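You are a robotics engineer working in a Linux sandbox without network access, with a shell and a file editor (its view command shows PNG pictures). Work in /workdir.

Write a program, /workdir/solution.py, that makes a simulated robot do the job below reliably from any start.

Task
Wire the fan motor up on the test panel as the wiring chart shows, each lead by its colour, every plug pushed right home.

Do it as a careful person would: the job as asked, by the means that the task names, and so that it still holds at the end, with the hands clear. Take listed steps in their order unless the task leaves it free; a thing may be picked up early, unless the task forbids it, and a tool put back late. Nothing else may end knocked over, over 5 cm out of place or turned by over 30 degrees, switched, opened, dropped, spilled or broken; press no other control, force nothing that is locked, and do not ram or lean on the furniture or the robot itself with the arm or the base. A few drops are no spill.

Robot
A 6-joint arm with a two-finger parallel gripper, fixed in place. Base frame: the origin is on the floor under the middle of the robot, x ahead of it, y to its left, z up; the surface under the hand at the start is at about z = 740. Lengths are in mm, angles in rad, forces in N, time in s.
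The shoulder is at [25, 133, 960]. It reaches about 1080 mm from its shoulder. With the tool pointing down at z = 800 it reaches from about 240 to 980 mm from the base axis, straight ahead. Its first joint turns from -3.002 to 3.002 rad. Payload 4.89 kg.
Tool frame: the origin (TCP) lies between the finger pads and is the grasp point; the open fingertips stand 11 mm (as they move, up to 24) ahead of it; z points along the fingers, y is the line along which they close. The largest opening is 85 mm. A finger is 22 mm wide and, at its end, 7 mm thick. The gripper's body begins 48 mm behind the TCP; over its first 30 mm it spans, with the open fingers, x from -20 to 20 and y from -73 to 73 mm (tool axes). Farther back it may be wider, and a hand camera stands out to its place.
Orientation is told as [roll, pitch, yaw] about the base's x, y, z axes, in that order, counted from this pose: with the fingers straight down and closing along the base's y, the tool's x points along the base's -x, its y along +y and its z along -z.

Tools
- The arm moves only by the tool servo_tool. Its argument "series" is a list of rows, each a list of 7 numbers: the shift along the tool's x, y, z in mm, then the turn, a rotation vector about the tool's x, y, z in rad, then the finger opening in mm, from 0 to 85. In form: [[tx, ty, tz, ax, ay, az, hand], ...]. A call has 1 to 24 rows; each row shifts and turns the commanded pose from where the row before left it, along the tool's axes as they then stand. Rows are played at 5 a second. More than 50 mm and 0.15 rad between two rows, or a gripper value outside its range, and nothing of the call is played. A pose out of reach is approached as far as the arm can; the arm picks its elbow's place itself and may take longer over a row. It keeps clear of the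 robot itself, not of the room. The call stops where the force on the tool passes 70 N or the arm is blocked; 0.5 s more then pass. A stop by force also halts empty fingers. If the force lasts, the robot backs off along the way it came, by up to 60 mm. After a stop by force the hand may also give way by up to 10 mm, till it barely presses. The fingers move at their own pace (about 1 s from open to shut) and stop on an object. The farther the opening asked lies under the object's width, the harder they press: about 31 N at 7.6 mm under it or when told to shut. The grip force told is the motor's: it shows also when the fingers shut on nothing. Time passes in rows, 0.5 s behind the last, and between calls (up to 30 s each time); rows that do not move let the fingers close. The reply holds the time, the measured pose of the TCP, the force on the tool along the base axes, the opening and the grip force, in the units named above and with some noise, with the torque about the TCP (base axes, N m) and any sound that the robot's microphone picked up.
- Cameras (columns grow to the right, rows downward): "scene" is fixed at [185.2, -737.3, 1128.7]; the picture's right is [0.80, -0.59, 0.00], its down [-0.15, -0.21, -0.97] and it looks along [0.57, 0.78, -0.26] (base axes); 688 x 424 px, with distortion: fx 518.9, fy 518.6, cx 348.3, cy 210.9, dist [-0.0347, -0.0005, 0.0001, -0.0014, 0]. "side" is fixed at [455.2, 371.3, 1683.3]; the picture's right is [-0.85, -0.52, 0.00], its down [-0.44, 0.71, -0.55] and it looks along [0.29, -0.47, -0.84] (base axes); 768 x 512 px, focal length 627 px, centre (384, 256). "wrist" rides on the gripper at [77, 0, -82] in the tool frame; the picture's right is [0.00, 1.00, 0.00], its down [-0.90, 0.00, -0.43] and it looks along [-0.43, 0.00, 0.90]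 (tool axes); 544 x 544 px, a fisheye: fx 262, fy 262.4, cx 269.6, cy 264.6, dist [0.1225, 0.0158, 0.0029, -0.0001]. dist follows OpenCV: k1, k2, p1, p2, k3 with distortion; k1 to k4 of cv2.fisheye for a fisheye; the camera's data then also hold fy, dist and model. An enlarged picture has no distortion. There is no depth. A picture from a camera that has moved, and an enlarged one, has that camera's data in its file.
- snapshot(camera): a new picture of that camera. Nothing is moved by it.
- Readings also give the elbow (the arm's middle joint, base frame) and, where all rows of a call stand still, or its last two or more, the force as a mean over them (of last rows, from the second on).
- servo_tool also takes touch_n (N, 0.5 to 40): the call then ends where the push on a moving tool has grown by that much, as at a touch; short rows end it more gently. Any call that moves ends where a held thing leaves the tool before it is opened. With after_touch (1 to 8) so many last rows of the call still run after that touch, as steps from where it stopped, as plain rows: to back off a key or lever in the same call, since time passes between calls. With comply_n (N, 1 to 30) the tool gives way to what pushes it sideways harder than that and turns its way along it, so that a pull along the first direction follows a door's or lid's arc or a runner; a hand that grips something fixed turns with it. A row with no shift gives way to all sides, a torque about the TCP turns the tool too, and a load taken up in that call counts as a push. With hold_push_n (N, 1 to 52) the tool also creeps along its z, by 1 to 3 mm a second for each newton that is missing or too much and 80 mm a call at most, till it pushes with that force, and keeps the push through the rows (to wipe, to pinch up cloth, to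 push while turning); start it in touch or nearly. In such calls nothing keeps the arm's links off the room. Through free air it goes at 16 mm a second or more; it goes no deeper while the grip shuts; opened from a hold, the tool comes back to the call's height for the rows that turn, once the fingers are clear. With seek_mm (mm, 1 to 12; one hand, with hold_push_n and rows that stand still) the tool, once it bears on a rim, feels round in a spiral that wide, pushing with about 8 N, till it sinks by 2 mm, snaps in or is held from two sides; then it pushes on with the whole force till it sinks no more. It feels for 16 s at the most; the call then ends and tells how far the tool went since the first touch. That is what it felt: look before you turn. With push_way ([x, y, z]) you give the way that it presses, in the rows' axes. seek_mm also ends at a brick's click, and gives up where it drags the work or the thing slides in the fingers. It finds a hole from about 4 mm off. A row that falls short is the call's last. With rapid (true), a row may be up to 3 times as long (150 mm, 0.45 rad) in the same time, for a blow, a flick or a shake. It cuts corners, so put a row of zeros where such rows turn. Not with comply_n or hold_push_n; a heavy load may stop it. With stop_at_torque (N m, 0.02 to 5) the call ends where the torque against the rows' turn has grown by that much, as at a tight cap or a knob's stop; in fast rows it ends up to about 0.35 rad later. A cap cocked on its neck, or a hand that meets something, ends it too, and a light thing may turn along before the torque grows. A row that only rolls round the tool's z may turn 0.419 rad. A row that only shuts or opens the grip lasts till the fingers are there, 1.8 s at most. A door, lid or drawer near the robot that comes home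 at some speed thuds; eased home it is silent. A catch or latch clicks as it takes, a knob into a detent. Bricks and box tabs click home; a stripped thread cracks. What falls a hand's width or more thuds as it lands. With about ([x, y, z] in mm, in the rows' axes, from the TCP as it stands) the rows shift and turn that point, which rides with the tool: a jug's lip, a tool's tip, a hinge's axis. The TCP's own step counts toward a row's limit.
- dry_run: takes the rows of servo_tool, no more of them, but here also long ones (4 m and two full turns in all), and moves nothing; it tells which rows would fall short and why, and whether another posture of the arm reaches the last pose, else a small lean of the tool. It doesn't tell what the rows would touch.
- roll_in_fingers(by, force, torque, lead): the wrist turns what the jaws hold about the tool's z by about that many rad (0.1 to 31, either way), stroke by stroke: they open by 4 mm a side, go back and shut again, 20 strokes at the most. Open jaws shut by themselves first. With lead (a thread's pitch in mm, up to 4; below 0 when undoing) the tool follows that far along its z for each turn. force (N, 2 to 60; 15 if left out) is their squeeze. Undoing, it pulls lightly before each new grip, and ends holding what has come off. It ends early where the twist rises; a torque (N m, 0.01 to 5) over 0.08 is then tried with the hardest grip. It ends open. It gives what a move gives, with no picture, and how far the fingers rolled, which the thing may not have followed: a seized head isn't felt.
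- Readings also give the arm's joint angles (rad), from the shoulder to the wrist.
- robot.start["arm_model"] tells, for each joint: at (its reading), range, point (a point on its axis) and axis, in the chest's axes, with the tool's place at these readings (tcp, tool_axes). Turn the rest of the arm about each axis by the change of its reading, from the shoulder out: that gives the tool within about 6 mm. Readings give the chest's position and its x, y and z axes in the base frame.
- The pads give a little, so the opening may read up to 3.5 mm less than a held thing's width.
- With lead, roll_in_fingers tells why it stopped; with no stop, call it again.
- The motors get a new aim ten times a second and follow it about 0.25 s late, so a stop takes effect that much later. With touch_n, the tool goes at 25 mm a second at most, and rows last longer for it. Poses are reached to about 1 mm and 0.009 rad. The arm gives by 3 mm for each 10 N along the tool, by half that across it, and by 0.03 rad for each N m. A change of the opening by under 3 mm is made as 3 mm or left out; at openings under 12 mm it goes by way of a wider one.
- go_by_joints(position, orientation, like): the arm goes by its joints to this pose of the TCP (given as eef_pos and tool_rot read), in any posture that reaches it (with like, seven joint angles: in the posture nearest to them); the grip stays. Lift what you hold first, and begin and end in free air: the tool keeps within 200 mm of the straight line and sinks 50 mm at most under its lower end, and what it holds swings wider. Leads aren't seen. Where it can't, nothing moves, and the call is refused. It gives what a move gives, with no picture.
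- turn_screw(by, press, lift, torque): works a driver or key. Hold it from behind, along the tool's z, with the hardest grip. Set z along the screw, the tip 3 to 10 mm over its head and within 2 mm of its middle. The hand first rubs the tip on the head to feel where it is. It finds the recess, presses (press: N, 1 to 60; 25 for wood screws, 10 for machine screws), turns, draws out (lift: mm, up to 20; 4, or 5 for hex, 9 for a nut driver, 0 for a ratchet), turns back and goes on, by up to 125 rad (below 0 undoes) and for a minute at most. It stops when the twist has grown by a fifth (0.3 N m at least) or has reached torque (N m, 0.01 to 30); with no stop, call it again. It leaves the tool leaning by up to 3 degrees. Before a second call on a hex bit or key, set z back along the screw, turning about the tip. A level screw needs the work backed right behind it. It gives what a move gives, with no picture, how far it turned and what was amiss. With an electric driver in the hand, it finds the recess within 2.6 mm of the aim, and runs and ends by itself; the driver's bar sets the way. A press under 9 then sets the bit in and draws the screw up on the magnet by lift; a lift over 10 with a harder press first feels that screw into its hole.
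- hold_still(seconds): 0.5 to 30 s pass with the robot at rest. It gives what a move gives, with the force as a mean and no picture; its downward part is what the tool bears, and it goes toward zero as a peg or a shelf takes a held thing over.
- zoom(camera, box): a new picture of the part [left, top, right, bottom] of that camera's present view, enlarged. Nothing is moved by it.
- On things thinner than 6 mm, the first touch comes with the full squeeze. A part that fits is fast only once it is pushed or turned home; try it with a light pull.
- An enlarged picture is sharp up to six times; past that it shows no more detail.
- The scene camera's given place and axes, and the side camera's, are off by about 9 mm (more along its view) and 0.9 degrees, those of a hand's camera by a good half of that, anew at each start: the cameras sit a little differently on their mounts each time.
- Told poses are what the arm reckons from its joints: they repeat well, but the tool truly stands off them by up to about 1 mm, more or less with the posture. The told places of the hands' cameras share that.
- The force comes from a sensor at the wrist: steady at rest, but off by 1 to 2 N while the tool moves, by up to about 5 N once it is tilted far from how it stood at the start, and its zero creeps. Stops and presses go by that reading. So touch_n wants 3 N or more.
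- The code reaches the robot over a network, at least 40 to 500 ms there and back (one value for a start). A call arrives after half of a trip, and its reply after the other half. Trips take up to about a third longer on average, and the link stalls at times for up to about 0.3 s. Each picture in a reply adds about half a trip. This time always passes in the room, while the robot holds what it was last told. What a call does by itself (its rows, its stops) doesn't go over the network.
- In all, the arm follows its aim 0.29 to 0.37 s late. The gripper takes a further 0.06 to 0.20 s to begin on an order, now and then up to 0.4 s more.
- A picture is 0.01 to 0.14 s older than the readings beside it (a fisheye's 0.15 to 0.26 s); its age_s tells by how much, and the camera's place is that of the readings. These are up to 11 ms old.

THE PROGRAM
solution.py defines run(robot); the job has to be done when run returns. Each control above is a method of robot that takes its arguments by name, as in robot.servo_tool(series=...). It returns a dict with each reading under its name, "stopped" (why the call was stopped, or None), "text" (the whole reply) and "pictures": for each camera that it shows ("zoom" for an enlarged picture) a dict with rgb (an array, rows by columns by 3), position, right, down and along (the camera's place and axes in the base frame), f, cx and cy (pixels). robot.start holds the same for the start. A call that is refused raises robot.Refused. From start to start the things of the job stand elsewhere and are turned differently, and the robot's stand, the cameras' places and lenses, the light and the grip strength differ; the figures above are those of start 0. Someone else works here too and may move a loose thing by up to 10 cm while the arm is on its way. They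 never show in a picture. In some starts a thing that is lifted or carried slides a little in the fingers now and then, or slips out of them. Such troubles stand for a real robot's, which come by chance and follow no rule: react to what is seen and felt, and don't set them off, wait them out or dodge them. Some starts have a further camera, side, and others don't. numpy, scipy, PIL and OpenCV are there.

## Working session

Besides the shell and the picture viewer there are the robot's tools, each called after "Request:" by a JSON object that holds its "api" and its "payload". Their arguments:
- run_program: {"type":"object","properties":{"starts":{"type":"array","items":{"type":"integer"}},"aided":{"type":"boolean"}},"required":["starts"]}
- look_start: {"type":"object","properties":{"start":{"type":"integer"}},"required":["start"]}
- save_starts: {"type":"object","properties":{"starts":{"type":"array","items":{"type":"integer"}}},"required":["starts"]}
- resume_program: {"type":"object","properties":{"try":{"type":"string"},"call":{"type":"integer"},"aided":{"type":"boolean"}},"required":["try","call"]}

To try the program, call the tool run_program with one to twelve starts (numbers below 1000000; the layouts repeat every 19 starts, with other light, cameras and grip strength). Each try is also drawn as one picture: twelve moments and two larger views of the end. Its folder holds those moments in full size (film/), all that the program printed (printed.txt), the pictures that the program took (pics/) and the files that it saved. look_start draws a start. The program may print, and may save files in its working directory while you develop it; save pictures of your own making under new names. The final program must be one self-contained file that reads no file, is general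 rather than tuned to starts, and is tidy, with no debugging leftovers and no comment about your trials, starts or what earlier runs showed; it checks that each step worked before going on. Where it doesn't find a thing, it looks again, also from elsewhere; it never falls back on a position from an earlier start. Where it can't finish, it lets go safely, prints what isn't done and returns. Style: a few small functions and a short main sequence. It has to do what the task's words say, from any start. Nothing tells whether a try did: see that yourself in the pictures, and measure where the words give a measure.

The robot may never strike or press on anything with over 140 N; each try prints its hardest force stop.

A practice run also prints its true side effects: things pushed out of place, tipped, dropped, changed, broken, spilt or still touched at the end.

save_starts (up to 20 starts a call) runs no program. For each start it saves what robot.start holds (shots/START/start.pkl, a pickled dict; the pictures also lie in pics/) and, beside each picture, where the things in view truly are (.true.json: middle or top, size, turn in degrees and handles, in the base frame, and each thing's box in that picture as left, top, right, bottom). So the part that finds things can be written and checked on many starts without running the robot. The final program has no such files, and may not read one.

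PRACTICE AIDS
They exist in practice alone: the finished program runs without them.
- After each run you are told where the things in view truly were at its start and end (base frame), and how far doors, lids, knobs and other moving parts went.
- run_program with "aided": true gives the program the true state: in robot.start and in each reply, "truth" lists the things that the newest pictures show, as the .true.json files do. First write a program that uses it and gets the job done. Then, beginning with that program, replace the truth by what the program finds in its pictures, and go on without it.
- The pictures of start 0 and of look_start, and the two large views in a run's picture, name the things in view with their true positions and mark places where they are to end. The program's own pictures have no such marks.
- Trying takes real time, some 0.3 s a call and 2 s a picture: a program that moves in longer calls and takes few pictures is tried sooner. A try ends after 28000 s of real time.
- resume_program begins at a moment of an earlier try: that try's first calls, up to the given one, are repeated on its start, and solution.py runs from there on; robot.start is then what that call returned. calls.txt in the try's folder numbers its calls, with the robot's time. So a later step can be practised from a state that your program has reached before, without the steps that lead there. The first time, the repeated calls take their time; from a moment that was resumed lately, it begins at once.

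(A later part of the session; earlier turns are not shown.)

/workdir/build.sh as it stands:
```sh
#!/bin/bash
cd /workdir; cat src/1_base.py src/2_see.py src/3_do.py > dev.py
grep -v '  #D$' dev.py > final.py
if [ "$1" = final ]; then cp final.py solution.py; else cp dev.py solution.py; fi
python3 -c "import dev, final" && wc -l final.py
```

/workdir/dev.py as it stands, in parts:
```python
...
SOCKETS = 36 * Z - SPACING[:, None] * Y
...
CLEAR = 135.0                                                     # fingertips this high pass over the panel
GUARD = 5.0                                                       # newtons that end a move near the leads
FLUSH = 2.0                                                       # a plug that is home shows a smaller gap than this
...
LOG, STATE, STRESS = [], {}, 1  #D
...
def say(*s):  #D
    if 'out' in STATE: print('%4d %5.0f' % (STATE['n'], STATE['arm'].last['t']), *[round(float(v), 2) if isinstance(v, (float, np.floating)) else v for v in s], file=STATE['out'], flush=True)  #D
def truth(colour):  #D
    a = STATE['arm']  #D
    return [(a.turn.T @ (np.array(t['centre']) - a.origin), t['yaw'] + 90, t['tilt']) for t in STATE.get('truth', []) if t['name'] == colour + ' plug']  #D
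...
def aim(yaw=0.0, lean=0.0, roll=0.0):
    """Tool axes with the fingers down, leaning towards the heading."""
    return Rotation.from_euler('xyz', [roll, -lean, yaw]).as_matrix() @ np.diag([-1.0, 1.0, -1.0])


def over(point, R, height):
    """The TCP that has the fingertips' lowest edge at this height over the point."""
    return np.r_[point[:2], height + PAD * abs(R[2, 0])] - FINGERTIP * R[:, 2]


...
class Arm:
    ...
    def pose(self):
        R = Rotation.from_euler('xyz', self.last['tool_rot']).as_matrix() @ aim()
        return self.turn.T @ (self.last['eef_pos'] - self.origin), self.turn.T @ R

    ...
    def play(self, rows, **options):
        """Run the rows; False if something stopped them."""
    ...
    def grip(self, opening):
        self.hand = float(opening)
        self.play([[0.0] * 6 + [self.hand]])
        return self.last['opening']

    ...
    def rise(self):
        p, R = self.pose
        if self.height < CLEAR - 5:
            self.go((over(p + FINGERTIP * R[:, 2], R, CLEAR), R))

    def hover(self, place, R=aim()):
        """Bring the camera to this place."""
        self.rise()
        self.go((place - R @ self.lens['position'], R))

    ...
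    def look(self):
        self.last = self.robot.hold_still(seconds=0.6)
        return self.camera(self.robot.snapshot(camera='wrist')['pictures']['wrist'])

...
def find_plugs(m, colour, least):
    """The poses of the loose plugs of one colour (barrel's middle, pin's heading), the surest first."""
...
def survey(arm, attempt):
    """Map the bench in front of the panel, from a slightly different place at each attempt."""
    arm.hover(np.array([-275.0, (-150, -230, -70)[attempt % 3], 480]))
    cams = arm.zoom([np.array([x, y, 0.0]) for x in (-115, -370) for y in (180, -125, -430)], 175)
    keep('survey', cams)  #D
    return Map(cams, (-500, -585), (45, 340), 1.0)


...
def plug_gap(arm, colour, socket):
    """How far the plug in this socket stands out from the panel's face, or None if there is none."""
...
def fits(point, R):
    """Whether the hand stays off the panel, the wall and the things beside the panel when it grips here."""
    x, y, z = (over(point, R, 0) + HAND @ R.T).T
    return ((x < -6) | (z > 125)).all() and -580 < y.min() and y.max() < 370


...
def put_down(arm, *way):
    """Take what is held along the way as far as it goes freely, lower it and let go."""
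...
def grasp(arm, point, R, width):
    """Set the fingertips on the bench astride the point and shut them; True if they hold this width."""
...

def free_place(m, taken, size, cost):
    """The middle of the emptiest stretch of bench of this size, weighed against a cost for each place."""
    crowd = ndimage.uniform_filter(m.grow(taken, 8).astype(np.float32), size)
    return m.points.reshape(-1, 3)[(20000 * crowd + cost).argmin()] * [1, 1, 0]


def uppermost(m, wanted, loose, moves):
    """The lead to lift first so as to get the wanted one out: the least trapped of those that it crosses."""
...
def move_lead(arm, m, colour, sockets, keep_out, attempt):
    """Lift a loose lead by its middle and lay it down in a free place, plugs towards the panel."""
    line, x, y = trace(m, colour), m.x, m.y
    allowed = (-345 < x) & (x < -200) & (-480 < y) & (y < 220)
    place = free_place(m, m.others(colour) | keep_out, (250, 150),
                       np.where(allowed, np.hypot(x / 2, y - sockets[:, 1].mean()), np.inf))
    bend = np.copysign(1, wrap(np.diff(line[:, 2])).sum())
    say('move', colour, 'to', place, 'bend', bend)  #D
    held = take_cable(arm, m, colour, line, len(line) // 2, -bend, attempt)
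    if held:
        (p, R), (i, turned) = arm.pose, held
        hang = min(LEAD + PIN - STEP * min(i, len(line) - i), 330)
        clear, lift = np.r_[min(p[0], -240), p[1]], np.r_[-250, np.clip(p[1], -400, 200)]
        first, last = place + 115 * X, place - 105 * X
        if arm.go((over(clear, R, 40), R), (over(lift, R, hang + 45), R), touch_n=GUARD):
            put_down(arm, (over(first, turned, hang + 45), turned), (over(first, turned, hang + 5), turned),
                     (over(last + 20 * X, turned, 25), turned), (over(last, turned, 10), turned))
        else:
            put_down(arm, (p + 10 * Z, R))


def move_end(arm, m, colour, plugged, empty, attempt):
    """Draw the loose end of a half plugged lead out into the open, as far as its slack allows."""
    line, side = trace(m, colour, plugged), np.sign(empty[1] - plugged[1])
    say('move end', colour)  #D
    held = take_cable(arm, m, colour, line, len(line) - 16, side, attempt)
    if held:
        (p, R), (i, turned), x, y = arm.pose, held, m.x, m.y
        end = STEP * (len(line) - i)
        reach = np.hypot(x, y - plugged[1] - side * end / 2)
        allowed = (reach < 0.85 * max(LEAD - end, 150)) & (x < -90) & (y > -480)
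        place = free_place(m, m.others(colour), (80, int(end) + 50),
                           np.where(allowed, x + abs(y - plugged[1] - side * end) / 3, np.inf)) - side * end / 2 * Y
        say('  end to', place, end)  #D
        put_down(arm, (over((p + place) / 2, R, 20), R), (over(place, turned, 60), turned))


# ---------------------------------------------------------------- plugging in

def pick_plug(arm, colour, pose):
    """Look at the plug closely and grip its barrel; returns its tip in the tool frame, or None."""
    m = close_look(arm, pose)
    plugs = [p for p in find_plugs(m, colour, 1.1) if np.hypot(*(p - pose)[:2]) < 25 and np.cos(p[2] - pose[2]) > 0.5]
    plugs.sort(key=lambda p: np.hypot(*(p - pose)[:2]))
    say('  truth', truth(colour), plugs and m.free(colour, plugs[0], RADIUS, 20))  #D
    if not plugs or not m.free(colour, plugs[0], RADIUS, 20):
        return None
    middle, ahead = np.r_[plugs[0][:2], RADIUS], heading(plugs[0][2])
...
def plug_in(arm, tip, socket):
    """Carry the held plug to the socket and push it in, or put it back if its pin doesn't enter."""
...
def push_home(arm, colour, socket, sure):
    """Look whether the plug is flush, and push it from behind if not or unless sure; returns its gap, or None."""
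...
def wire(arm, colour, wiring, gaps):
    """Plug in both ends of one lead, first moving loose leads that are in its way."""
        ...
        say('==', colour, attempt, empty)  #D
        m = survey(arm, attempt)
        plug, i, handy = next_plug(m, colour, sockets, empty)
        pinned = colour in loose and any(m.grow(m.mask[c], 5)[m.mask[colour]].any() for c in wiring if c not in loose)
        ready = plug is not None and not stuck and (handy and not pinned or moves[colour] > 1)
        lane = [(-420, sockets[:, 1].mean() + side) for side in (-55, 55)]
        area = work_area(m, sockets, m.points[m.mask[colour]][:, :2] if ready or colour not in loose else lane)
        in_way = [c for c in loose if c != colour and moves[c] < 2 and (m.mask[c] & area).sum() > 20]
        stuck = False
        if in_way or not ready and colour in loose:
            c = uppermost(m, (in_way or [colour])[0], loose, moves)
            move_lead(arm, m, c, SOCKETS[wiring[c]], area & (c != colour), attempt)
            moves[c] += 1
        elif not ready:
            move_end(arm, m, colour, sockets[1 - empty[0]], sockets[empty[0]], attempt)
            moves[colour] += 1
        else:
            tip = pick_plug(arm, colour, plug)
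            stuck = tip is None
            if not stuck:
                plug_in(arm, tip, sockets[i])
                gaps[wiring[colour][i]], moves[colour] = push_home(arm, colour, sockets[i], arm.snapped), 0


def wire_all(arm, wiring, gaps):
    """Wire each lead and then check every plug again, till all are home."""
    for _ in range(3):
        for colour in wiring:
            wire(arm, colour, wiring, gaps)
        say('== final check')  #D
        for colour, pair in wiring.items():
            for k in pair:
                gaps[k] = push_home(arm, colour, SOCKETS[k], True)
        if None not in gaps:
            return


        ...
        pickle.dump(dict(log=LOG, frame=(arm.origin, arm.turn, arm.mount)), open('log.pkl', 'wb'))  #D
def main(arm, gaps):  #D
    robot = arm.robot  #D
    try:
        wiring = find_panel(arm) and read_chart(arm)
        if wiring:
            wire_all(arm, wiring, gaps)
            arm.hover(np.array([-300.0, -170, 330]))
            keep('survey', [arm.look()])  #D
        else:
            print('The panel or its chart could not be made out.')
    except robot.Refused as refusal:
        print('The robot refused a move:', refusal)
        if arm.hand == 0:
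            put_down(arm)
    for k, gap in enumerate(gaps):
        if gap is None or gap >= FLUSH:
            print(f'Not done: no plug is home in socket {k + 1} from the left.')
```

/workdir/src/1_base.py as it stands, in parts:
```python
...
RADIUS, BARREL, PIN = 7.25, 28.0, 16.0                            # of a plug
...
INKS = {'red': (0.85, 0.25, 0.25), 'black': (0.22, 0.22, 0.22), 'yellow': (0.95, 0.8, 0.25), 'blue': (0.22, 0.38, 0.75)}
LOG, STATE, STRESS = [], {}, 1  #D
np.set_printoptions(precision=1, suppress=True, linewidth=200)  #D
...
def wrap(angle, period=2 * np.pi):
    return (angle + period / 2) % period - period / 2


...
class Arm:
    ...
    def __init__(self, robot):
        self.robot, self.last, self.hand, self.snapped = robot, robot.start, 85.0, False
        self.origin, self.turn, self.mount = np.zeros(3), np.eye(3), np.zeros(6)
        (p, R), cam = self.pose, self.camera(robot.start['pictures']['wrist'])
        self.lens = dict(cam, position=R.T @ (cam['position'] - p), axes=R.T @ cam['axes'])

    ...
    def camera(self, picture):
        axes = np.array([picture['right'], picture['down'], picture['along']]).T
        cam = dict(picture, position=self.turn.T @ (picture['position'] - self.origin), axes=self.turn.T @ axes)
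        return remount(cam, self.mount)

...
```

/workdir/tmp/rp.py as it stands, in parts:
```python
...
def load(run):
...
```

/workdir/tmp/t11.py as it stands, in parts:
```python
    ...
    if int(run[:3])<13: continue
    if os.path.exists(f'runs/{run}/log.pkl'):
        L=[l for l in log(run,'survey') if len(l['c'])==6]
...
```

```bash
cd /workdir; awk '($1>=249 && $1<=330) || ($1>=615 && $1<=645)' runs/020_start208/notes.txt | cut -c1-230; python3 -m tmp.sv b 020_start208:257,623
```

```text
 249   472   gap black -50.0 -1.5 0.0 1.73 [(array([-11. , -49.2,  35.8]), 0.0, 90)]
 249   472 == yellow 0 [0, 1]
 257   476   plugs yellow [(array([ -82. , -476.2,  115.4]), 1.11), (array([ -96.2, -412.1,  124.5]), 1.02)]
 257   476   stretch 321.83 0
 257   476   cross {'yellow': (61, []), 'blue': (90, [])}
 257   476 move yellow to [-286. -248.    0.] bend -1.0
 257   476   cable spots 61 30 [31, 32, 33, 21, 20, 19, 18, 17, 16, 15, 14, 13]
 260   484   cable 31 [ -64.4 -454.7  -44.7] [ -90.4 -459.4  -10.4] 0.37 False
 263   487   cable 19 [ -72.9 -494.3  114.4] [ -72.9 -494.3   76.3] 0.0 True
 266   490   cable 14 [ -64.9 -518.   106.3] [ -64.9 -518.    68.2] 0.0 True
 266   490 == yellow 1 [0, 1]
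 274   495   plugs yellow [(array([ -80.9, -473.3,  -57.2]), 0.96), (array([ -94.3, -408.4,  -42.3]), 0.93)]
 274   495   stretch 318.7 0
 274   495   cross {'yellow': (47, []), 'blue': (90, [])}
 274   495 move yellow to [-286. -248.    0.] bend 1.0
 274   495   cable spots 47 23 [34, 35, 36, 37]
 277   502   cable 35 [ -59.5 -432.1  149.9] [ -59.5 -432.1  111.8] 0.0 True
 277   502 == yellow 2 [0, 1]
 285   507   plugs yellow [(array([ -82.7, -478.7,  112.2]), 1.2), (array([ -97.4, -415.1,  117.7]), 1.11)]
 285   507   stretch 324.39 0
 288   515   plugs yellow [(array([-111.7, -389.3,  -57.7]), 1.03), (array([-125. , -366.8,  119.4]), 0.92), (array([ -91.9, -462.1,   85.2]), 0.72)]
 288   515   truth [(array([-107.4, -396.3,   25.8]), 9.0, 4), (array([ -92.3, -458.3,   25.8]), -2.0, 3)] []
 288   515 == yellow 3 [0, 1]
 296   520   plugs yellow [(array([ -82. , -476.4,  115.3]), 1.11), (array([ -95.9, -412.9,  124.2]), 1.03)]
 296   520   stretch 321.98 0
 296   520   cross {'yellow': (61, []), 'blue': (89, [])}
 296   520 move yellow to [-286. -248.    0.] bend -1.0
 296   520   cable spots 61 30 [31, 32, 33, 22, 21, 20, 19, 18, 17, 16, 15, 14]
 299   528   cable 31 [ -64.5 -454.6  -44.3] [ -90.5 -458.6  -10. ] 0.37 False
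 302   531   cable 20 [ -75.  -489.8  113.9] [ -75.  -489.8   75.8] 0.0 True
 305   534   cable 15 [ -66.6 -513.3  108.4] [ -66.6 -513.3   70.3] 0.0 True
 305   534 == yellow 4 [0, 1]
 313   538   plugs yellow [(array([ -81.3, -473.3,  120.9]), 0.97), (array([ -94.4, -408.7,  -41.8]), 0.94)]
 313   538   stretch 318.84 0
 316   545   plugs yellow [(array([-130.4, -364.4,  118.7]), 1.04), (array([-112.4, -391.1,  -51.5]), 1.01), (array([ -92.4, -463.9,   90. ]), 0.66)]
 316   545   truth [(array([-107.4, -396.3,   25.8]), 9.0, 4), (array([ -92.3, -458.3,   25.8]), -2.0, 3)] []
 316   545 == yellow 5 [0, 1]
 324   550   plugs yellow [(array([ -97.5, -415. ,  117.3]), 1.11), (array([ -80.6, -483.7,  -67.1]), 1.01)]
 324   550   stretch 328.77 0
 324   550   cross {'yellow': (53, []), 'blue': (90, [])}
 324   550 move yellow to [-286. -248.    0.] bend -1.0
 324   550   cable spots 53 26 [16, 15, 14, 13, 12, 11, 10, 9]
 327   559   cable 14 [ -68.9 -516.7  105.8] [ -68.9 -516.7   67.7] 0.0 True
 330   562   cable 9 [ -62.8 -540.9  104. ] [ -62.8 -540.9   65.9] 0.0 True
 330   562 == yellow 6 [0, 1]
 615   991   gap blue -376.0 -1.0 0.5 1.81 [(array([ -10.5, -375.2,   35.8]), 0.0, 90)]
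 615   991 == yellow 0 [0, 1]
 623   996   plugs yellow [(array([-111.8, -441.5,   36.2]), 1.25), (array([-100.8, -483.8,   72.9]), 1.15)]
 623   996   stretch 334.37 0
 623   996   cross {'yellow': (70, [])}
 623   996 move yellow to [-309. -248.    0.] bend 1.0
 623   996   cable spots 70 35 [35, 34, 36, 33, 37, 32, 38, 39, 40, 41, 42, 27]
 626  1004   cable 35 [-138.1 -461.  -145.9] [-136.1 -461.  -143.5] 0.78 True
 630  1012      !  stopped in row 7: the force on the tool changed by as much as was asked; the commanded pos
 630  1015   down -0.33 [ 0.  -1.1  1. ] [-0.4 -0.3  2.7]
 631  1016   shut 6.5 36.6 -0.23 [ 0.1 -1.   1.1]
 636  1022   cable 32 [-125.9 -452.2 -145.2] [-125.9 -452.2 -131.9] 0.85 False
 639  1026   cable 42 [-167.9 -479.3 -150.4] [-165.2 -482.7 -148.1] 0.7 True
 643  1034      !  stopped in row 7: the force on the tool changed by as much as was asked; the commanded pos
 643  1036   down -0.14 [ 0.2 -1.1  1.1] [ 0.4 -0.1  2.9]
 644  1038   shut 3.1 38.6 -0.06 [-0.1 -1.3  0.9]
```

View /workdir/tmp/a.png

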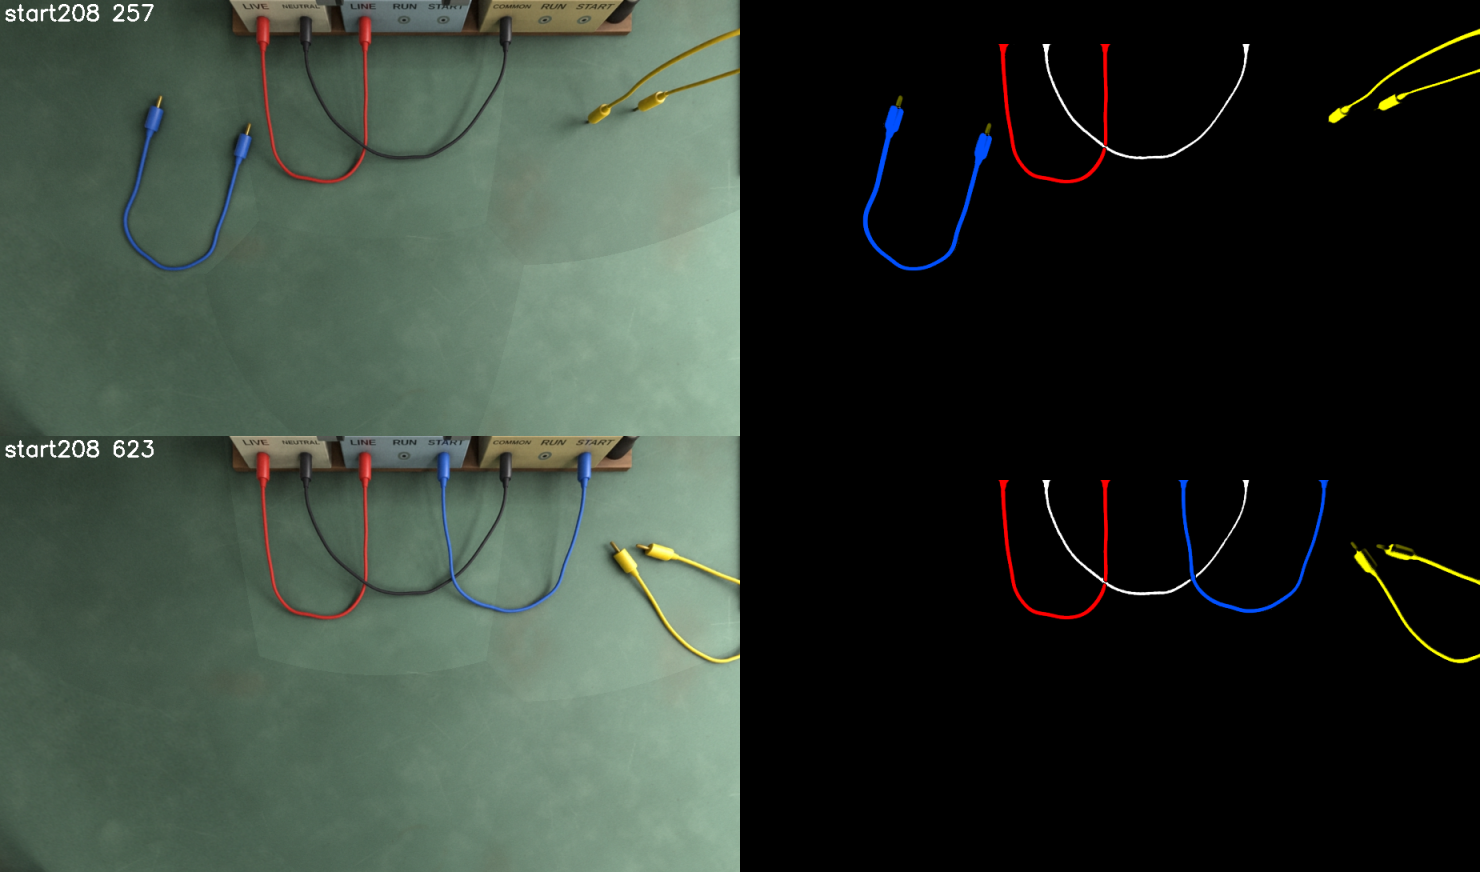

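```bash
cd /workdir; grep -h FAKE runs/020_start208/notes.txt | cut -c1-150; cat > tmp/exp_drop.txt <<'E'


def wire_all(arm, wiring, gaps):
    global STRESS
    STRESS = 0
    rng = np.random.default_rng(int(abs(arm.robot.start['pictures']['scene']['position'][0]) * 1000))
    order = list(wiring)
    n = int(rng.integers(0, 2)) * 2
    for colour in order[:n]:
        wire(arm, colour, wiring, gaps)
    real_go = arm.go
    def go(*way, **options):
        if len(way) == 4 and arm.hand == 0:
            rows = arm.rows(way[:2])
            k = int(rng.integers(1, len(rows) + 1))
            arm.play(rows[:k], **options)
            if arm.last['opening'] > 1:
                arm.grip(30); arm.grip(0)
            say('DROP', arm.pose[0], k, len(rows))
            return False
        return real_go(*way, **options)
    arm.go = go
    for cycle in range(26):
        colour = order[n:][int(rng.integers(0, 4 - n))] if cycle == 0 or STATE.get('fails', 0) > 3 or cycle % 5 == 0 and not STATE.get('fails') else colour
        say('== cyc', cycle, colour)
        m = survey(arm, cycle)
        tr = STATE.get('truth', [])
        move_lead(arm, m, colour, SOCKETS[wiring[colour]], m.x > 1000, cycle)
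        arm.hover(np.array([-275.0, -150, 480])); arm.look()
        mid = [arm.turn.T @ (np.array(t['centre']) - arm.origin) for t in STATE['truth'] if t['name'] == colour + ' test lead']
        state = (mid, truth(colour))
        same = str(state) == STATE.get('prev')
        STATE['prev'], STATE['fails'] = str(state), (STATE.get('fails', 0) + 1) * same
        say('STATE', colour, 'SAME' if same else '', *state)
E
cat dev.py tmp/exp_drop.txt > solution.py
```

```text
 134   238      ! FAKE: the held thing left the tool 5 7 [-246.7 -394.9  214.9] 0.0
 154   274      ! FAKE: the held thing left the tool 6 7 [-147.8 -280.9   76.4] 0.0
 179   331      ! FAKE: the held thing left the tool 6 13 [-114.4 -426.7  238.1] 0.0
 648  1055      ! FAKE: the held thing left the tool 5 18 [-216.  -304.5  384.6] 0.0
 668  1088      ! FAKE: the held thing left the tool 2 7 [-242.9 -353.1   53.7] 0.0
```

Request:
{"api": "run_program", "payload": {"starts": [301,302,303,304], "aided": true}}

```text
start 301: the program ran to its end; ended at 1317 s after 655 calls; force stops 0; side effects: none; picture: runs/021_start301/film.png
truly, at the start (base frame, mm): red test lead middle [558.0, 82.0, 745.0]; red plug middle [682.0, 97.0, 747.0], turned -108.0 degrees; red plug middle [644.0, -11.0, 747.0], turned -110.0 degrees; yellow test lead middle [585.0, -282.0, 743.0]; yellow plug middle [704.0, -241.0, 747.0], turned -98.0 degrees; yellow plug middle [687.0, -356.0, 747.0], turned -98.0 degrees; blue test lead middle [565.0, 203.0, 745.0]; blue plug middle [636.0, 309.0, 747.0], turned -63.0 degrees; blue plug middle [689.0, 207.0, 747.0], turned -61.0 degrees; black test lead middle [580.0, 17.0, 743.0]; black plug middle [702.0, 52.0, 747.0], turned -101.0 degrees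; black plug middle [679.0, -62.0, 747.0], turned -101.0 degrees; wiring chart middle [915.0, 137.0, 873.0], turned -91.0 degrees
truly, at the end (base frame, mm): red test lead middle [544.0, -79.0, 747.0]; red plug middle [546.0, -122.0, 747.0], turned 128.0 degrees; red plug middle [626.0, -154.0, 747.0], turned -98.0 degrees; yellow test lead middle [515.0, -185.0, 749.0]; yellow plug middle [557.0, -196.0, 747.0], turned 113.0 degrees; yellow plug middle [524.0, -285.0, 747.0], turned -34.0 degrees; blue test lead middle [501.0, 178.0, 743.0]; blue plug middle [619.0, 260.0, 747.0], turned -77.0 degrees; blue plug middle [604.0, 125.0, 747.0], turned -76.0 degrees; black test lead middle [583.0, 396.0, 743.0]; black plug middle [512.0, 305.0, 747.0], turned 101.0 degrees; black plug middle [540.0, 339.0, 747.0], turned -165.0 degrees; wiring chart middle [915.0, 137.0, 873.0], turned -91.0 degrees
Not done: no plug is home in socket 1 from the left.
Not done: no plug is home in socket 2 from the left.
Not done: no plug is home in socket 3 from the left.
Not done: no plug is home in socket 4 from the left.
Not done: no plug is home in socket 5 from the left.
Not done: no plug is home in socket 6 from the left.
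Not done: no plug is home in socket 7 from the left.
Not done: no plug is home in socket 8 from the left.

start 302: the program ran to its end; ended at 1351 s after 682 calls; force stops 0; side effects: none; picture: runs/021_start302/film.png
truly, at the start (base frame, mm): red test lead middle [670.0, -104.0, 743.0]; red plug middle [747.0, -2.0, 747.0], turned -66.0 degrees; red plug middle [795.0, -107.0, 747.0], turned -64.0 degrees; yellow test lead middle [674.0, -392.0, 743.0]; yellow plug middle [730.0, -281.0, 747.0], turned -53.0 degrees; yellow plug middle [801.0, -374.0, 747.0], turned -53.0 degrees; blue test lead middle [738.0, 281.0, 743.0]; blue plug middle [842.0, 353.0, 747.0], turned -83.0 degrees; blue plug middle [857.0, 237.0, 747.0], turned -83.0 degrees; black test lead middle [693.0, -104.0, 744.0]; black plug middle [814.0, -62.0, 747.0], turned -100.0 degrees; black plug middle [793.0, -189.0, 747.0], turned -103.0 degrees
truly, at the end (base frame, mm): red test lead middle [706.0, -67.0, 743.0]; red plug middle [593.0, -21.0, 747.0], turned 45.0 degrees; red plug middle [634.0, -20.0, 747.0], turned 99.0 degrees; yellow test lead middle [707.0, 96.0, 743.0]; yellow plug middle [673.0, 3.0, 747.0], turned 119.0 degrees; yellow plug middle [628.0, 15.0, 747.0], turned 175.0 degrees; blue test lead middle [733.0, -357.0, 747.0]; blue plug middle [788.0, -279.0, 749.0], turned -69.0 degrees; blue plug middle [753.0, -279.0, 747.0], turned 31.0 degrees; black test lead middle [576.0, 97.0, 747.0]; black plug middle [610.0, 141.0, 747.0], turned -85.0 degrees; black plug middle [587.0, 201.0, 748.0], turned 33.0 degrees; wiring chart middle [1016.0, 108.0, 873.0], turned -89.0 degrees
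Not done: no plug is home in socket 1 from the left.
Not done: no plug is home in socket 2 from the left.
Not done: no plug is home in socket 3 from the left.
Not done: no plug is home in socket 4 from the left.
Not done: no plug is home in socket 5 from the left.
Not done: no plug is home in socket 6 from the left.
Not done: no plug is home in socket 7 from the left.
Not done: no plug is home in socket 8 from the left.

start 303: the program ran to its end; ended at 1623 s after 839 calls; force stops 0; side effects: none; picture: runs/021_start303/film.png
truly, at the start (base frame, mm): red test lead middle [574.0, 175.0, 743.0]; red plug middle [699.0, 193.0, 747.0], turned -109.0 degrees; red plug middle [661.0, 83.0, 747.0], turned -109.0 degrees; yellow test lead middle [582.0, -132.0, 743.0]; yellow plug middle [673.0, -44.0, 747.0], turned -73.0 degrees; yellow plug middle [706.0, -155.0, 747.0], turned -73.0 degrees; blue test lead middle [534.0, 368.0, 743.0]; blue plug middle [658.0, 390.0, 747.0], turned -107.0 degrees; blue plug middle [624.0, 279.0, 747.0], turned -107.0 degrees; black test lead middle [548.0, 110.0, 744.0]; black plug middle [673.0, 131.0, 747.0], turned -108.0 degrees; black plug middle [637.0, 20.0, 747.0], turned -108.0 degrees
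truly, at the end (base frame, mm): red test lead middle [639.0, 186.0, 757.0]; red plug middle [749.0, 245.0, 776.0], turned -90.0 degrees; red plug middle [749.0, 126.0, 776.0], turned -90.0 degrees; yellow test lead middle [523.0, 45.0, 745.0]; yellow plug middle [550.0, -82.0, 747.0], turned 173.0 degrees; yellow plug middle [508.0, -42.0, 749.0], turned -154.0 degrees; blue test lead middle [464.0, -138.0, 743.0]; blue plug middle [540.0, -43.0, 747.0], turned -65.0 degrees; blue plug middle [499.0, -76.0, 747.0], turned 17.0 degrees; black test lead middle [650.0, 77.0, 759.0]; black plug middle [749.0, 195.0, 776.0], turned -89.0 degrees; black plug middle [749.0, -39.0, 776.0], turned -91.0 degrees; wiring chart middle [911.0, 203.0, 873.0], turned -90.0 degrees
Not done: no plug is home in socket 4 from the left.
Not done: no plug is home in socket 5 from the left.
Not done: no plug is home in socket 7 from the left.
Not done: no plug is home in socket 8 from the left.

start 304: the program ran to its end; ended at 1555 s after 686 calls; force stops 0; side effects: none; picture: runs/021_start304/film.png
truly, at the start (base frame, mm): red test lead middle [645.0, -66.0, 744.0]; red plug middle [757.0, -4.0, 747.0], turned -91.0 degrees; red plug middle [757.0, -132.0, 747.0], turned -93.0 degrees; yellow test lead middle [708.0, -357.0, 743.0]; yellow plug middle [792.0, -262.0, 747.0], turned -69.0 degrees; yellow plug middle [834.0, -371.0, 747.0], turned -69.0 degrees; blue test lead middle [682.0, 60.0, 743.0]; blue plug middle [741.0, 171.0, 747.0], turned -57.0 degrees; blue plug middle [807.0, 77.0, 747.0], turned -54.0 degrees; black test lead middle [688.0, -154.0, 744.0]; black plug middle [786.0, -73.0, 747.0], turned -78.0 degrees; black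 plug middle [810.0, -187.0, 747.0], turned -78.0 degrees
truly, at the end (base frame, mm): red test lead middle [561.0, 260.0, 743.0]; red plug middle [653.0, 231.0, 747.0], turned -145.0 degrees; red plug middle [644.0, 153.0, 747.0], turned -126.0 degrees; yellow test lead middle [737.0, -298.0, 743.0]; yellow plug middle [797.0, -201.0, 747.0], turned -72.0 degrees; yellow plug middle [759.0, -240.0, 747.0], turned 30.0 degrees; blue test lead middle [599.0, -292.0, 743.0]; blue plug middle [602.0, -227.0, 747.0], turned -66.0 degrees; blue plug middle [697.0, -183.0, 747.0], turned -20.0 degrees; black test lead middle [641.0, -116.0, 743.0]; black plug middle [764.0, -79.0, 747.0], turned -93.0 degrees; black plug middle [724.0, -102.0, 747.0], turned -46.0 degrees; wiring chart middle [1014.0, 105.0, 873.0], turned -90.0 degrees
Not done: no plug is home in socket 1 from the left.
Not done: no plug is home in socket 2 from the left.
Not done: no plug is home in socket 3 from the left.
Not done: no plug is home in socket 4 from the left.
Not done: no plug is home in socket 5 from the left.
Not done: no plug is home in socket 6 from the left.
Not done: no plug is home in socket 7 from the left.
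Not done: no plug is home in socket 8 from the left.
```

```bash
cd /workdir; cp final.py solution.py; python3 - <<'E'
import re,glob
for r in sorted(glob.glob('runs/021_*')):
    print(r); cur=[]; out=[]
    for l in open(r+'/notes.txt'):
        w=l.split(); t=' '.join(w[2:])
        if t.startswith('== cyc'): cur=[w[0],w[5][:3]]
        elif t.startswith('cable spots'): cur.append('L'+w[4]+('!' if t.endswith('[]') else ''))
        elif t.startswith('cable'):
            if t.endswith('False') or float(w[-2])<=0.4: cur.append('x')
        elif t.startswith('shut'): cur.append('g'+w[3])
        elif t.startswith('down') and float(w[3])>2.5: cur.append('HIGH'+w[3])
        elif t.startswith('out of'): cur.append('REACH')
        elif t.startswith('DROP'): cur.append('D')
        elif t.startswith('STATE'):
            v=[list(map(float,a.split(','))) for a in re.findall(r'array\(\[(.*?)\]\)',t)]
            odd=len(v)<3 or any(p[2]>14 or p[0]>-40 or p[1]<-560 or p[0]<-480 for p in v) or 'D' not in cur or 'SAME' in t
            if odd or len(cur)>5: print('  ',' '.join(cur),'SAME' if 'SAME' in t else '',[[round(x) for x in p] for p in v] if odd else '')
            out.append(odd)
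    print('  n',len(out),'odd',sum(out))
E
```

```text
runs/021_start301
   25 red L91 g3.5 D  [[-58, -271, 22], [-139, -236, 7], [-131, -344, 7]]
   73 red L88 g2.6 D  [[-57, -217, 37], [-147, -329, 8], [-148, -183, 8]]
   289 yel L48 g2.9 D  [[-203, -326, 15], [-230, -408, 7], [-188, -452, 7]]
   409 bla L81 g3.2 D  [[-258, -572, 7], [-216, -466, 9], [-238, -480, 7]]
   577 bla L91 g3.2 D  [[-15, 184, 3], [-100, 173, 7], [-114, 294, 7]]
   601 bla L35 REACH g2.9 D  
  n 26 odd 5
runs/021_start302
   25 yel L87 g3.2 D  [[-73, -581, 11], [-122, -485, 6], [-140, -498, 6]]
   49 yel L57 x g6.7 g2.6 D  [[-52, -307, 22], [-110, -383, 6], [-142, -381, 6]]
   86 yel L65 x g6.7 HIGH6.5  [[-53, -306, 21], [-111, -383, 6], [-142, -381, 6]]
   285 bla L90 g3.2 D  [[-297, -88, 4], [-176, -144, 18], [-264, -186, 6]]
   405 blu L72 g7.0 g2.9 D  
   535 red L89 g3.2 D  [[-139, -140, 6], [-16, -26, 6], [-90, -284, 6]]
  n 26 odd 5
runs/021_start303
   224 yel L94 x x x x  [[-235, -424, 3], [-138, -378, 7], [-110, -448, 7]]
   247 yel L94 g3.6 D  [[-136, -164, 15], [-193, -230, 7], [-176, -288, 7]]
   271 yel L90 g2.3 D  [[-96, -270, 19], [-173, -218, 7], [-208, -224, 7]]
   295 yel L95 REACH g2.3 D  [[-99, -236, 15], [-155, -314, 10], [-184, -322, 7]]
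   442 blu L90 g2.3  [[-163, -194, 10], [-200, -266, 7], [-211, -308, 7]]
   514 yel L89 x x SAME [[-174, -152, 12], [-256, -245, 7], [-232, -204, 7]]
   531 yel L89 x x SAME [[-174, -152, 12], [-256, -245, 7], [-232, -204, 7]]
   572 blu L88 g3.6 D  [[-162, -226, 17], [-252, -137, 8], [-223, -197, 7]]
   620 blu L90 g2.3 D  [[-145, -252, 18], [-269, -214, 7], [-207, -276, 8]]
  n 26 odd 9
runs/021_start304
   145 yel L95 g3.1 D  [[-14, -540, 9], [-76, -430, 7], [-91, -483, 7]]
   169 yel L23! SAME [[-14, -540, 9], [-76, -430, 7], [-91, -483, 7]]
   180 yel L26 g2.1 D  [[-36, -343, 40], [-105, -410, 7], [-106, -433, 14]]
   204 yel L53 g6.1 g2.3 D  
   238 yel L93 x g2.1 D  
   265 yel L89 g3.1 D  [[-187, -524, 5], [-172, -438, 7], [-181, -420, 16]]
   313 yel L87 REACH g3.1 D  
   388 yel L43 HIGH7.4 g3.1 D  
   421 yel L75 g6.1 g2.3 D  
   455 yel L52 x g2.7 D  
   482 yel L50 x g2.7 D  
   605 blu L89 g2.1 D  [[-199, -472, 33], [-264, -361, 7], [-106, -496, 7]]
   629 blu L59 x x g2.3 D  
  n 26 odd 5
```

```bash
cd /workdir; python3 - <<'E'
p='src/3_do.py'; s=open(p).read()
s=s.replace('''def free_place(m, taken, size, cost):''','''def topple(arm, m, colour):
    """Brush over a lead's plugs, in case it has come to stand on its pins."""
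    R = aim()
    for plug in find_plugs(m, colour, 0.9)[:2]:
        first, last = plug + [25, -25, 0], plug + [-45, 45, 0]
        say('  topple', plug, fits(first, R) and fits(last, R))  #D
        if fits(first, R) and fits(last, R):
            arm.go((over(first, R, CLEAR), R), (over(first, R, 70), R), (over(last, R, 70), R), touch_n=GUARD)
            arm.rise()


def free_place(m, taken, size, cost):''')
s=s.replace('''            put_down(arm, (p + 10 * Z, R))

''','''            put_down(arm, (p + 10 * Z, R))
    else:
        topple(arm, m, colour)

''')
s=s.replace('''def wire_all(arm, wiring, gaps):''','''def unfinished(gaps):
    return [k for k, gap in enumerate(gaps) if gap is None or gap >= FLUSH]


def wire_all(arm, wiring, gaps):''')
s=s.replace("        if None not in gaps:\n","        if not unfinished(gaps):\n")
s=s.replace('''    for k, gap in enumerate(gaps):
        if gap is None or gap >= FLUSH:
            print(f'Not done''','''    for k in unfinished(gaps):
        print(f'Not done''')
open(p,'w').write(s)
E
./build.sh; python3 - <<'E'
s=open('/workdir/tmp/exp_drop.txt').read()
old=s[s.index("            rows = arm.rows(way[:2])"):s.index("            return False")]
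new="""            q, S = way[0]
            low = np.r_[q[:2], q[2] - rng.uniform(55, 75)]
            arm.play(arm.rows([way[0], (low, S)]), **options)
            if arm.last['opening'] > 1:
                arm.robot.hold_still(seconds=3); arm.grip(30); arm.play(arm.rows([way[0]])); arm.grip(0)
            say('DROP', low)
"""
s=s.replace(old,new).replace("n = int(rng.integers(0, 2)) * 2","n = 0").replace("range(26)","range(22)")
open('/workdir/tmp/exp_stand.txt','w').write(s)
E
cat dev.py tmp/exp_stand.txt > solution.py; cat > tmp/cyc.py <<'E'
import re,glob,sys
for r in sys.argv[1:]:
    print(r); cur=[]; out=[]
    for l in open(r+'/notes.txt'):
        w=l.split(); t=' '.join(w[2:])
        if t.startswith('== cyc'): cur=[w[0],w[5][:3]]
        elif t.startswith('cable spots'): cur.append('L'+w[4]+('!' if t.endswith('[]') else ''))
        elif t.startswith('cable'):
            if t.endswith('False') or float(w[-2])<=0.4: cur.append('x')
        elif t.startswith('shut'): cur.append('g'+w[3])
        elif t.startswith('down') and float(w[3])>2.5: cur.append('HIGH'+w[3])
        elif t.startswith('out of'): cur.append('REACH')
        elif t.startswith('topple'): cur.append('TOPPLE'+w[-1][0])
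        elif t.startswith('DROP'): cur.append('D')
        elif t.startswith('STATE'):
            v=[list(map(float,a.split(','))) for a in re.findall(r'array\(\[(.*?)\]\)',t)]
            odd=len(v)<3 or any(p[2]>20 or p[0]>-40 or p[1]<-560 or p[0]<-480 for p in v) or 'D' not in cur or 'SAME' in t
            if odd or len(cur)>6: print('  ',' '.join(cur),'SAME' if 'SAME' in t else '',[[round(x) for x in p] for p in v] if odd else '')
            out.append(odd)
    print('  n',len(out),'odd',sum(out))
E
```

```text
775 final.py
```

Request:
{"api": "run_program", "payload": {"starts": [208,310], "aided": true}}

```text
start 208: the program ran to its end; ended at 1326 s after 557 calls; force stops 0; side effects: none; picture: runs/022_start208/film.png
truly, at the start (base frame, mm): red test lead middle [574.0, 175.0, 743.0]; red plug middle [699.0, 193.0, 747.0], turned -109.0 degrees; red plug middle [661.0, 83.0, 747.0], turned -109.0 degrees; yellow test lead middle [582.0, -132.0, 743.0]; yellow plug middle [673.0, -44.0, 747.0], turned -73.0 degrees; yellow plug middle [706.0, -155.0, 747.0], turned -73.0 degrees; blue test lead middle [534.0, 368.0, 743.0]; blue plug middle [658.0, 390.0, 747.0], turned -107.0 degrees; blue plug middle [624.0, 279.0, 747.0], turned -107.0 degrees; black test lead middle [548.0, 110.0, 744.0]; black plug middle [673.0, 131.0, 747.0], turned -108.0 degrees; black plug middle [637.0, 20.0, 747.0], turned -108.0 degrees
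truly, at the end (base frame, mm): red test lead middle [660.0, 102.0, 751.0]; red plug middle [618.0, 222.0, 747.0], turned -136.0 degrees; red plug middle [577.0, 162.0, 747.0], turned -160.0 degrees; yellow test lead middle [541.0, -180.0, 743.0]; yellow plug middle [478.0, -40.0, 747.0], turned -1.0 degrees; yellow plug middle [705.0, -154.0, 747.0], turned -69.0 degrees; blue test lead middle [482.0, -364.0, 743.0]; blue plug middle [522.0, -249.0, 747.0], turned -36.0 degrees; blue plug middle [528.0, -280.0, 747.0], turned -2.0 degrees; black test lead middle [653.0, 141.0, 746.0]; black plug middle [662.0, 85.0, 747.0], turned 138.0 degrees; black plug middle [706.0, 57.0, 747.0], turned -94.0 degrees; wiring chart middle [911.0, 203.0, 873.0], turned -90.0 degrees
Not done: no plug is home in socket 1 from the left.
Not done: no plug is home in socket 2 from the left.
Not done: no plug is home in socket 3 from the left.
Not done: no plug is home in socket 4 from the left.
Not done: no plug is home in socket 5 from the left.
Not done: no plug is home in socket 6 from the left.
Not done: no plug is home in socket 7 from the left.
Not done: no plug is home in socket 8 from the left.

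start 310: the program ran to its end; ended at 1543 s after 626 calls; force stops 0; side effects: none; picture: runs/022_start310/film.png
truly, at the start (base frame, mm): red test lead middle [570.0, 68.0, 743.0]; red plug middle [628.0, 180.0, 747.0], turned -55.0 degrees; red plug middle [695.0, 85.0, 747.0], turned -55.0 degrees; yellow test lead middle [616.0, -293.0, 743.0]; yellow plug middle [679.0, -186.0, 747.0], turned -55.0 degrees; yellow plug middle [745.0, -281.0, 747.0], turned -55.0 degrees; blue test lead middle [523.0, 310.0, 743.0]; blue plug middle [635.0, 368.0, 747.0], turned -90.0 degrees; blue plug middle [635.0, 252.0, 747.0], turned -90.0 degrees; black test lead middle [567.0, -19.0, 744.0]; black plug middle [684.0, 20.0, 747.0], turned -99.0 degrees; black plug middle [672.0, -96.0, 747.0], turned -100.0 degrees
truly, at the end (base frame, mm): red test lead middle [567.0, 70.0, 743.0]; red plug middle [610.0, 197.0, 747.0], turned -39.0 degrees; red plug middle [695.0, 86.0, 747.0], turned -56.0 degrees; yellow test lead middle [498.0, 120.0, 750.0]; yellow plug middle [556.0, 190.0, 747.0], turned -90.0 degrees; yellow plug middle [504.0, 173.0, 747.0], turned 68.0 degrees; blue test lead middle [752.0, -63.0, 783.0]; blue plug middle [676.0, -178.0, 749.0], turned 123.0 degrees; blue plug middle [688.0, -92.0, 747.0], turned 139.0 degrees; black test lead middle [582.0, 56.0, 745.0]; black plug middle [517.0, -9.0, 748.0], turned 111.0 degrees; black plug middle [553.0, -51.0, 747.0], turned -176.0 degrees; wiring chart middle [914.0, 205.0, 873.0], turned -90.0 degrees
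Not done: no plug is home in socket 1 from the left.
Not done: no plug is home in socket 2 from the left.
Not done: no plug is home in socket 3 from the left.
Not done: no plug is home in socket 4 from the left.
Not done: no plug is home in socket 5 from the left.
Not done: no plug is home in socket 6 from the left.
Not done: no plug is home in socket 7 from the left.
Not done: no plug is home in socket 8 from the left.
```

```bash
cd /workdir; cp final.py solution.py; python3 tmp/cyc.py runs/022_*
```

```text
runs/022_start208
   77 bla L87 g3.1  [[-195, -312, 10], [-321, -381, 7], [-225, -328, 9]]
   280 blu L89 g3.1 D  [[-277, -608, 3], [-237, -492, 7], [-231, -524, 7]]
   306 blu L38! TOPPLET SAME [[-277, -608, 3], [-237, -492, 7], [-231, -524, 7]]
   319 blu L38! TOPPLET TOPPLEF SAME [[-277, -608, 3], [-237, -492, 7], [-231, -524, 7]]
   332 blu L38! TOPPLET TOPPLEF SAME [[-277, -608, 3], [-237, -492, 7], [-231, -524, 7]]
   345 blu L38 x TOPPLET SAME [[-277, -608, 3], [-237, -492, 7], [-231, -524, 7]]
   387 bla L68 g3.1 D  [[-43, -235, 24], [-77, -181, 7], [-111, -138, 7]]
  n 22 odd 7
runs/022_start310
   88 yel L39 x TOPPLET TOPPLET SAME [[-73, -313, 10], [-79, -385, 7], [-109, -415, 7]]
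   132 yel L51 g2.9 D  [[-45, -444, 17], [-91, -537, 8], [-35, -535, 7]]
   213 blu L75 g7.2 x TOPPLET TOPPLET  [[-73, -529, 11], [-97, -413, 7], [-111, -437, 7]]
   241 blu L75 g6.7 TOPPLET TOPPLET  [[-73, -528, 11], [-97, -413, 7], [-111, -436, 7]]
   582 blu L88 g3.6 D  [[-6, -309, 43], [-82, -424, 9], [-70, -338, 7]]
   608 blu L20! TOPPLET TOPPLET SAME [[-6, -309, 43], [-82, -424, 9], [-70, -338, 7]]
  n 22 odd 6
```

```bash
cd /workdir; python3 - <<'E'
p='src/3_do.py'; s=open(p).read()
a,b=s.index("def topple("),s.index("def free_place(")
s=s[:a]+s[b:]
s=s.replace('''    else:
        topple(arm, m, colour)

''','''    return bool(held)

''')
s=s.replace('''"""Lift a loose lead by its middle and lay it down in a free place, plugs towards the panel."""''',
 '''"""Lay a loose lead in a free place by its middle, plugs towards the panel; False if it can't be gripped."""''')
s=s.replace('''"""Draw the loose end of a half plugged lead out into the open, as far as its slack allows."""''',
 '''"""Draw the loose end of a half plugged lead out as far as its slack allows; False if it can't be gripped."""''')
s=s.replace('''        put_down(arm, (over((p + place) / 2, R, 20), R), (over(place, turned, 60), turned))
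''','''        put_down(arm, (over((p + place) / 2, R, 20), R), (over(place, turned, 60), turned))
    return bool(held)


def drag_out(arm, m, colour):
    """Pull a lead whose cable is out of reach on to the open bench by one of its plugs."""
    for plug in [p for p in find_plugs(m, colour, 0.9) if p[0] < -35][:2]:
        R, place = aim(wrap(plug[2], np.pi)), np.clip(plug[:2], [-380, -400], [-260, 150])
        say('  drag', plug * [1, 1, 57.3], place)  #D
        if grasp(arm, plug, R, 2 * RADIUS):
            put_down(arm, (over(0.8 * plug[:2] + 0.2 * place, R, 45), R), (over(place, R, 45), R))
            return
''')
old=s[s.index("        stuck = False\n        if in_way or not ready and colour in loose:"):s.index("def unfinished(")]
new='''        stuck = False
        if in_way or not ready:
            if in_way or colour in loose:
                c = uppermost(m, (in_way or [colour])[0], loose, moves)
                moved = move_lead(arm, m, c, SOCKETS[wiring[c]], area & (c != colour), attempt)
            else:
                c, moved = colour, move_end(arm, m, colour, sockets[1 - empty[0]], sockets[empty[0]], attempt)
            if moves[c] and not moved:
                drag_out(arm, m, c)
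            moves[c] += 1
        else:
            tip = pick_plug(arm, colour, plug)
            stuck = tip is None
            if not stuck:
                plug_in(arm, tip, sockets[i])
                gaps[wiring[colour][i]], moves[colour] = push_home(arm, colour, sockets[i], arm.snapped), 0


'''
s=s.replace(old,new)
open(p,'w').write(s)
E
sed -i 's/STRESS = \[\], {}, 1/STRESS = [], {}, 0/' src/1_base.py; ./build.sh
cat > tmp/mkres.py <<'E'
import sys,pickle
run=sys.argv[1]; order=sys.argv[2].split(',')
o,T,mt=pickle.load(open(f'runs/{run}/log.pkl','rb'))['frame']
W={'red':[0,2],'black':[1,5],'yellow':[3,6],'blue':[4,7]}
s=open('dev.py').read().replace("self.camera(robot.start['pictures']['wrist'])","self.camera(robot.robot.snapshot(camera='wrist')['pictures']['wrist'])").replace("self.robot, self.last, self.hand, self.snapped = robot, robot.start,","self.robot, self.last, self.hand, self.snapped = robot, robot.robot.hold_still(seconds=0.6),")
s+=f'''

def main(arm, gaps):
    arm.origin, arm.turn, arm.mount = np.array({o.tolist()}), np.array({T.tolist()}), np.array({mt.tolist()})
    wiring = {dict((c,W[c]) for c in order)}
    for c, pair in wiring.items():
        for k in pair:
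            gaps[k] = plug_gap(arm, c, SOCKETS[k]) if {len(sys.argv)>3} else None
    wire_all(arm, wiring, gaps)
    print('unfinished', unfinished(gaps))
'''
open('solution.py','w').write(s)
E
python3 tmp/mkres.py 020_start208 red,black,yellow,blue look; sed -n 247,251p runs/020_start208/calls.txt; sed -n '304,307p' runs/022_start208/calls.txt; sed -n '606,609p' runs/022_start310/calls.txt
```

```text
776 final.py
247 470.2 s servo_tool
248 471.5 s hold_still
249 471.8 s zoom
250 474.4 s servo_tool
251 475.8 s hold_still
304 704.9 s servo_tool
305 706.3 s hold_still
306 706.6 s snapshot
307 708.1 s servo_tool
606 1487.4 s servo_tool
607 1488.8 s hold_still
608 1489.1 s snapshot
609 1490.4 s servo_tool
```

Request:
{"api": "resume_program", "payload": {"try": "020_start208", "call": 249, "aided": true}}

```text
start 208: the program ran to its end; ended at 994 s after 282 calls; force stops 0; side effects: none; picture: runs/023_start208/film.png
truly, at the start (base frame, mm): red test lead middle [574.0, 175.0, 743.0]; red plug middle [699.0, 193.0, 747.0], turned -109.0 degrees; red plug middle [661.0, 83.0, 747.0], turned -109.0 degrees; yellow test lead middle [582.0, -132.0, 743.0]; yellow plug middle [673.0, -44.0, 747.0], turned -73.0 degrees; yellow plug middle [706.0, -155.0, 747.0], turned -73.0 degrees; blue test lead middle [534.0, 368.0, 743.0]; blue plug middle [658.0, 390.0, 747.0], turned -107.0 degrees; blue plug middle [624.0, 279.0, 747.0], turned -107.0 degrees; black test lead middle [548.0, 110.0, 744.0]; black plug middle [673.0, 131.0, 747.0], turned -108.0 degrees; black plug middle [637.0, 20.0, 747.0], turned -108.0 degrees
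truly, at the end (base frame, mm): red test lead middle [639.0, 185.0, 757.0]; red plug middle [749.0, 245.0, 776.0], turned -90.0 degrees; red plug middle [749.0, 126.0, 776.0], turned -90.0 degrees; yellow test lead middle [642.0, -2.0, 757.0]; yellow plug middle [749.0, 80.0, 776.0], turned -90.0 degrees; yellow plug middle [749.0, -85.0, 776.0], turned -90.0 degrees; blue test lead middle [642.0, -47.0, 758.0]; blue plug middle [749.0, 34.0, 776.0], turned -90.0 degrees; blue plug middle [749.0, -131.0, 776.0], turned -90.0 degrees; black test lead middle [651.0, 78.0, 759.0]; black plug middle [749.0, 195.0, 776.0], turned -90.0 degrees; black plug middle [749.0, -39.0, 776.0], turned -90.0 degrees; hanger bolt middle [800.0, -387.0, 769.0], turned -90.0 degrees; brass bush middle [735.0, -387.0, 757.0], turned -90.0 degrees; wing nut middle [670.0, -387.0, 757.0], turned -105.0 degrees; wiring chart middle [911.0, 203.0, 873.0], turned -90.0 degrees
unfinished []
```

```bash
cd /workdir; sed -i "s/        elif t.startswith('shut')/        elif t.startswith('drag'): out.append('DRAG')\n        elif t.startswith('down') and float(w[3])>2.5: out.append('HIGH'+w[3])\n&/" tmp/sum.py; python3 tmp/sum.py runs/023_*; grep -E "plugs|drag|down|shut|truth" runs/023_start208/notes.txt | head -14 | cut -c1-200; python3 tmp/mkres.py 022_start310 red,black,yellow,blue
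```

```text
runs/023_start208 (-0.5) (-1.0) (-1.5) (-1.5) (NONE) (NONE) (NONE) (NONE) 
  yellow |24 mv-yel x  |41 mv-yel DRAG g0.0 DRAG HIGH11.09  |64 NOTFREE  |75 mv-yel g3.1  |96 g13.9 e5 s12 ok (-1.0)  |131 g13.9 e2 s12 ok (-1.0) 
  blue |166 mv-blu g3.1  |187 g13.9 e4 s12 ok (-1.0)  |222 g13.9 e5 s12 ok (-1.5) 
  FINAL (-0.5) (-0.5) (-1.0) (-1.5) (-1.0) (-1.0) (-1.0) (-1.5)
  32   508   plugs yellow [(array([ -82. , -476.2,  115.5]), 1.12), (array([ -96. , -412.7,  124.5]), 1.01)]
  49   526   plugs yellow [(array([ -81., -473.,  -57.]), 0.95), (array([ -94.4, -408.3,  -41.7]), 0.92)]
  52   534   plugs yellow [(array([ -81., -473.,  -57.]), 0.95), (array([ -94.4, -408.3,  -41.7]), 0.92)]
  52   534   drag [ -81. -473.  -57.] [-260. -400.]
  56   545   down -0.23 [-0.4 -1.2  0.9] [0.9 0.1 2.8]
  57   547   shut 0.0 30.0 -0.41 [-0.3 -1.1  1. ]
  59   550   drag [ -94.4 -408.3  -41.7] [-260. -400.]
  62   558   down 11.09 [-0.3 -1.3  1.1] [-0.3  0.9 14.1]
  72   565   plugs yellow [(array([ -48.2, -434.9,   19.2]), 1.24), (array([ -82.2, -424.3,  -30.8]), 1.11)]
  75   573   plugs yellow [(array([ -50.3, -429.5,   16.2]), 1.39), (array([ -82.2, -425.5,  -30.4]), 1.3)]
  75   573   truth [(array([ -80.4, -426.3,    6.8]), -29.0, 90), (array([ -48.4, -428.2,   13.8]), 18.0, 86)] False
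  83   578   plugs yellow [(array([ -47.3, -433.6,   18.3]), 1.21), (array([ -82.7, -423.9,  -29.8]), 1.11)]
  90   597   down -0.19 [-0.5 -0.9  0.4] [-0.3 -0.   2.9]
  91   598   shut 3.1 38.8 -0.29 [-0.5 -0.8  0.6]
```

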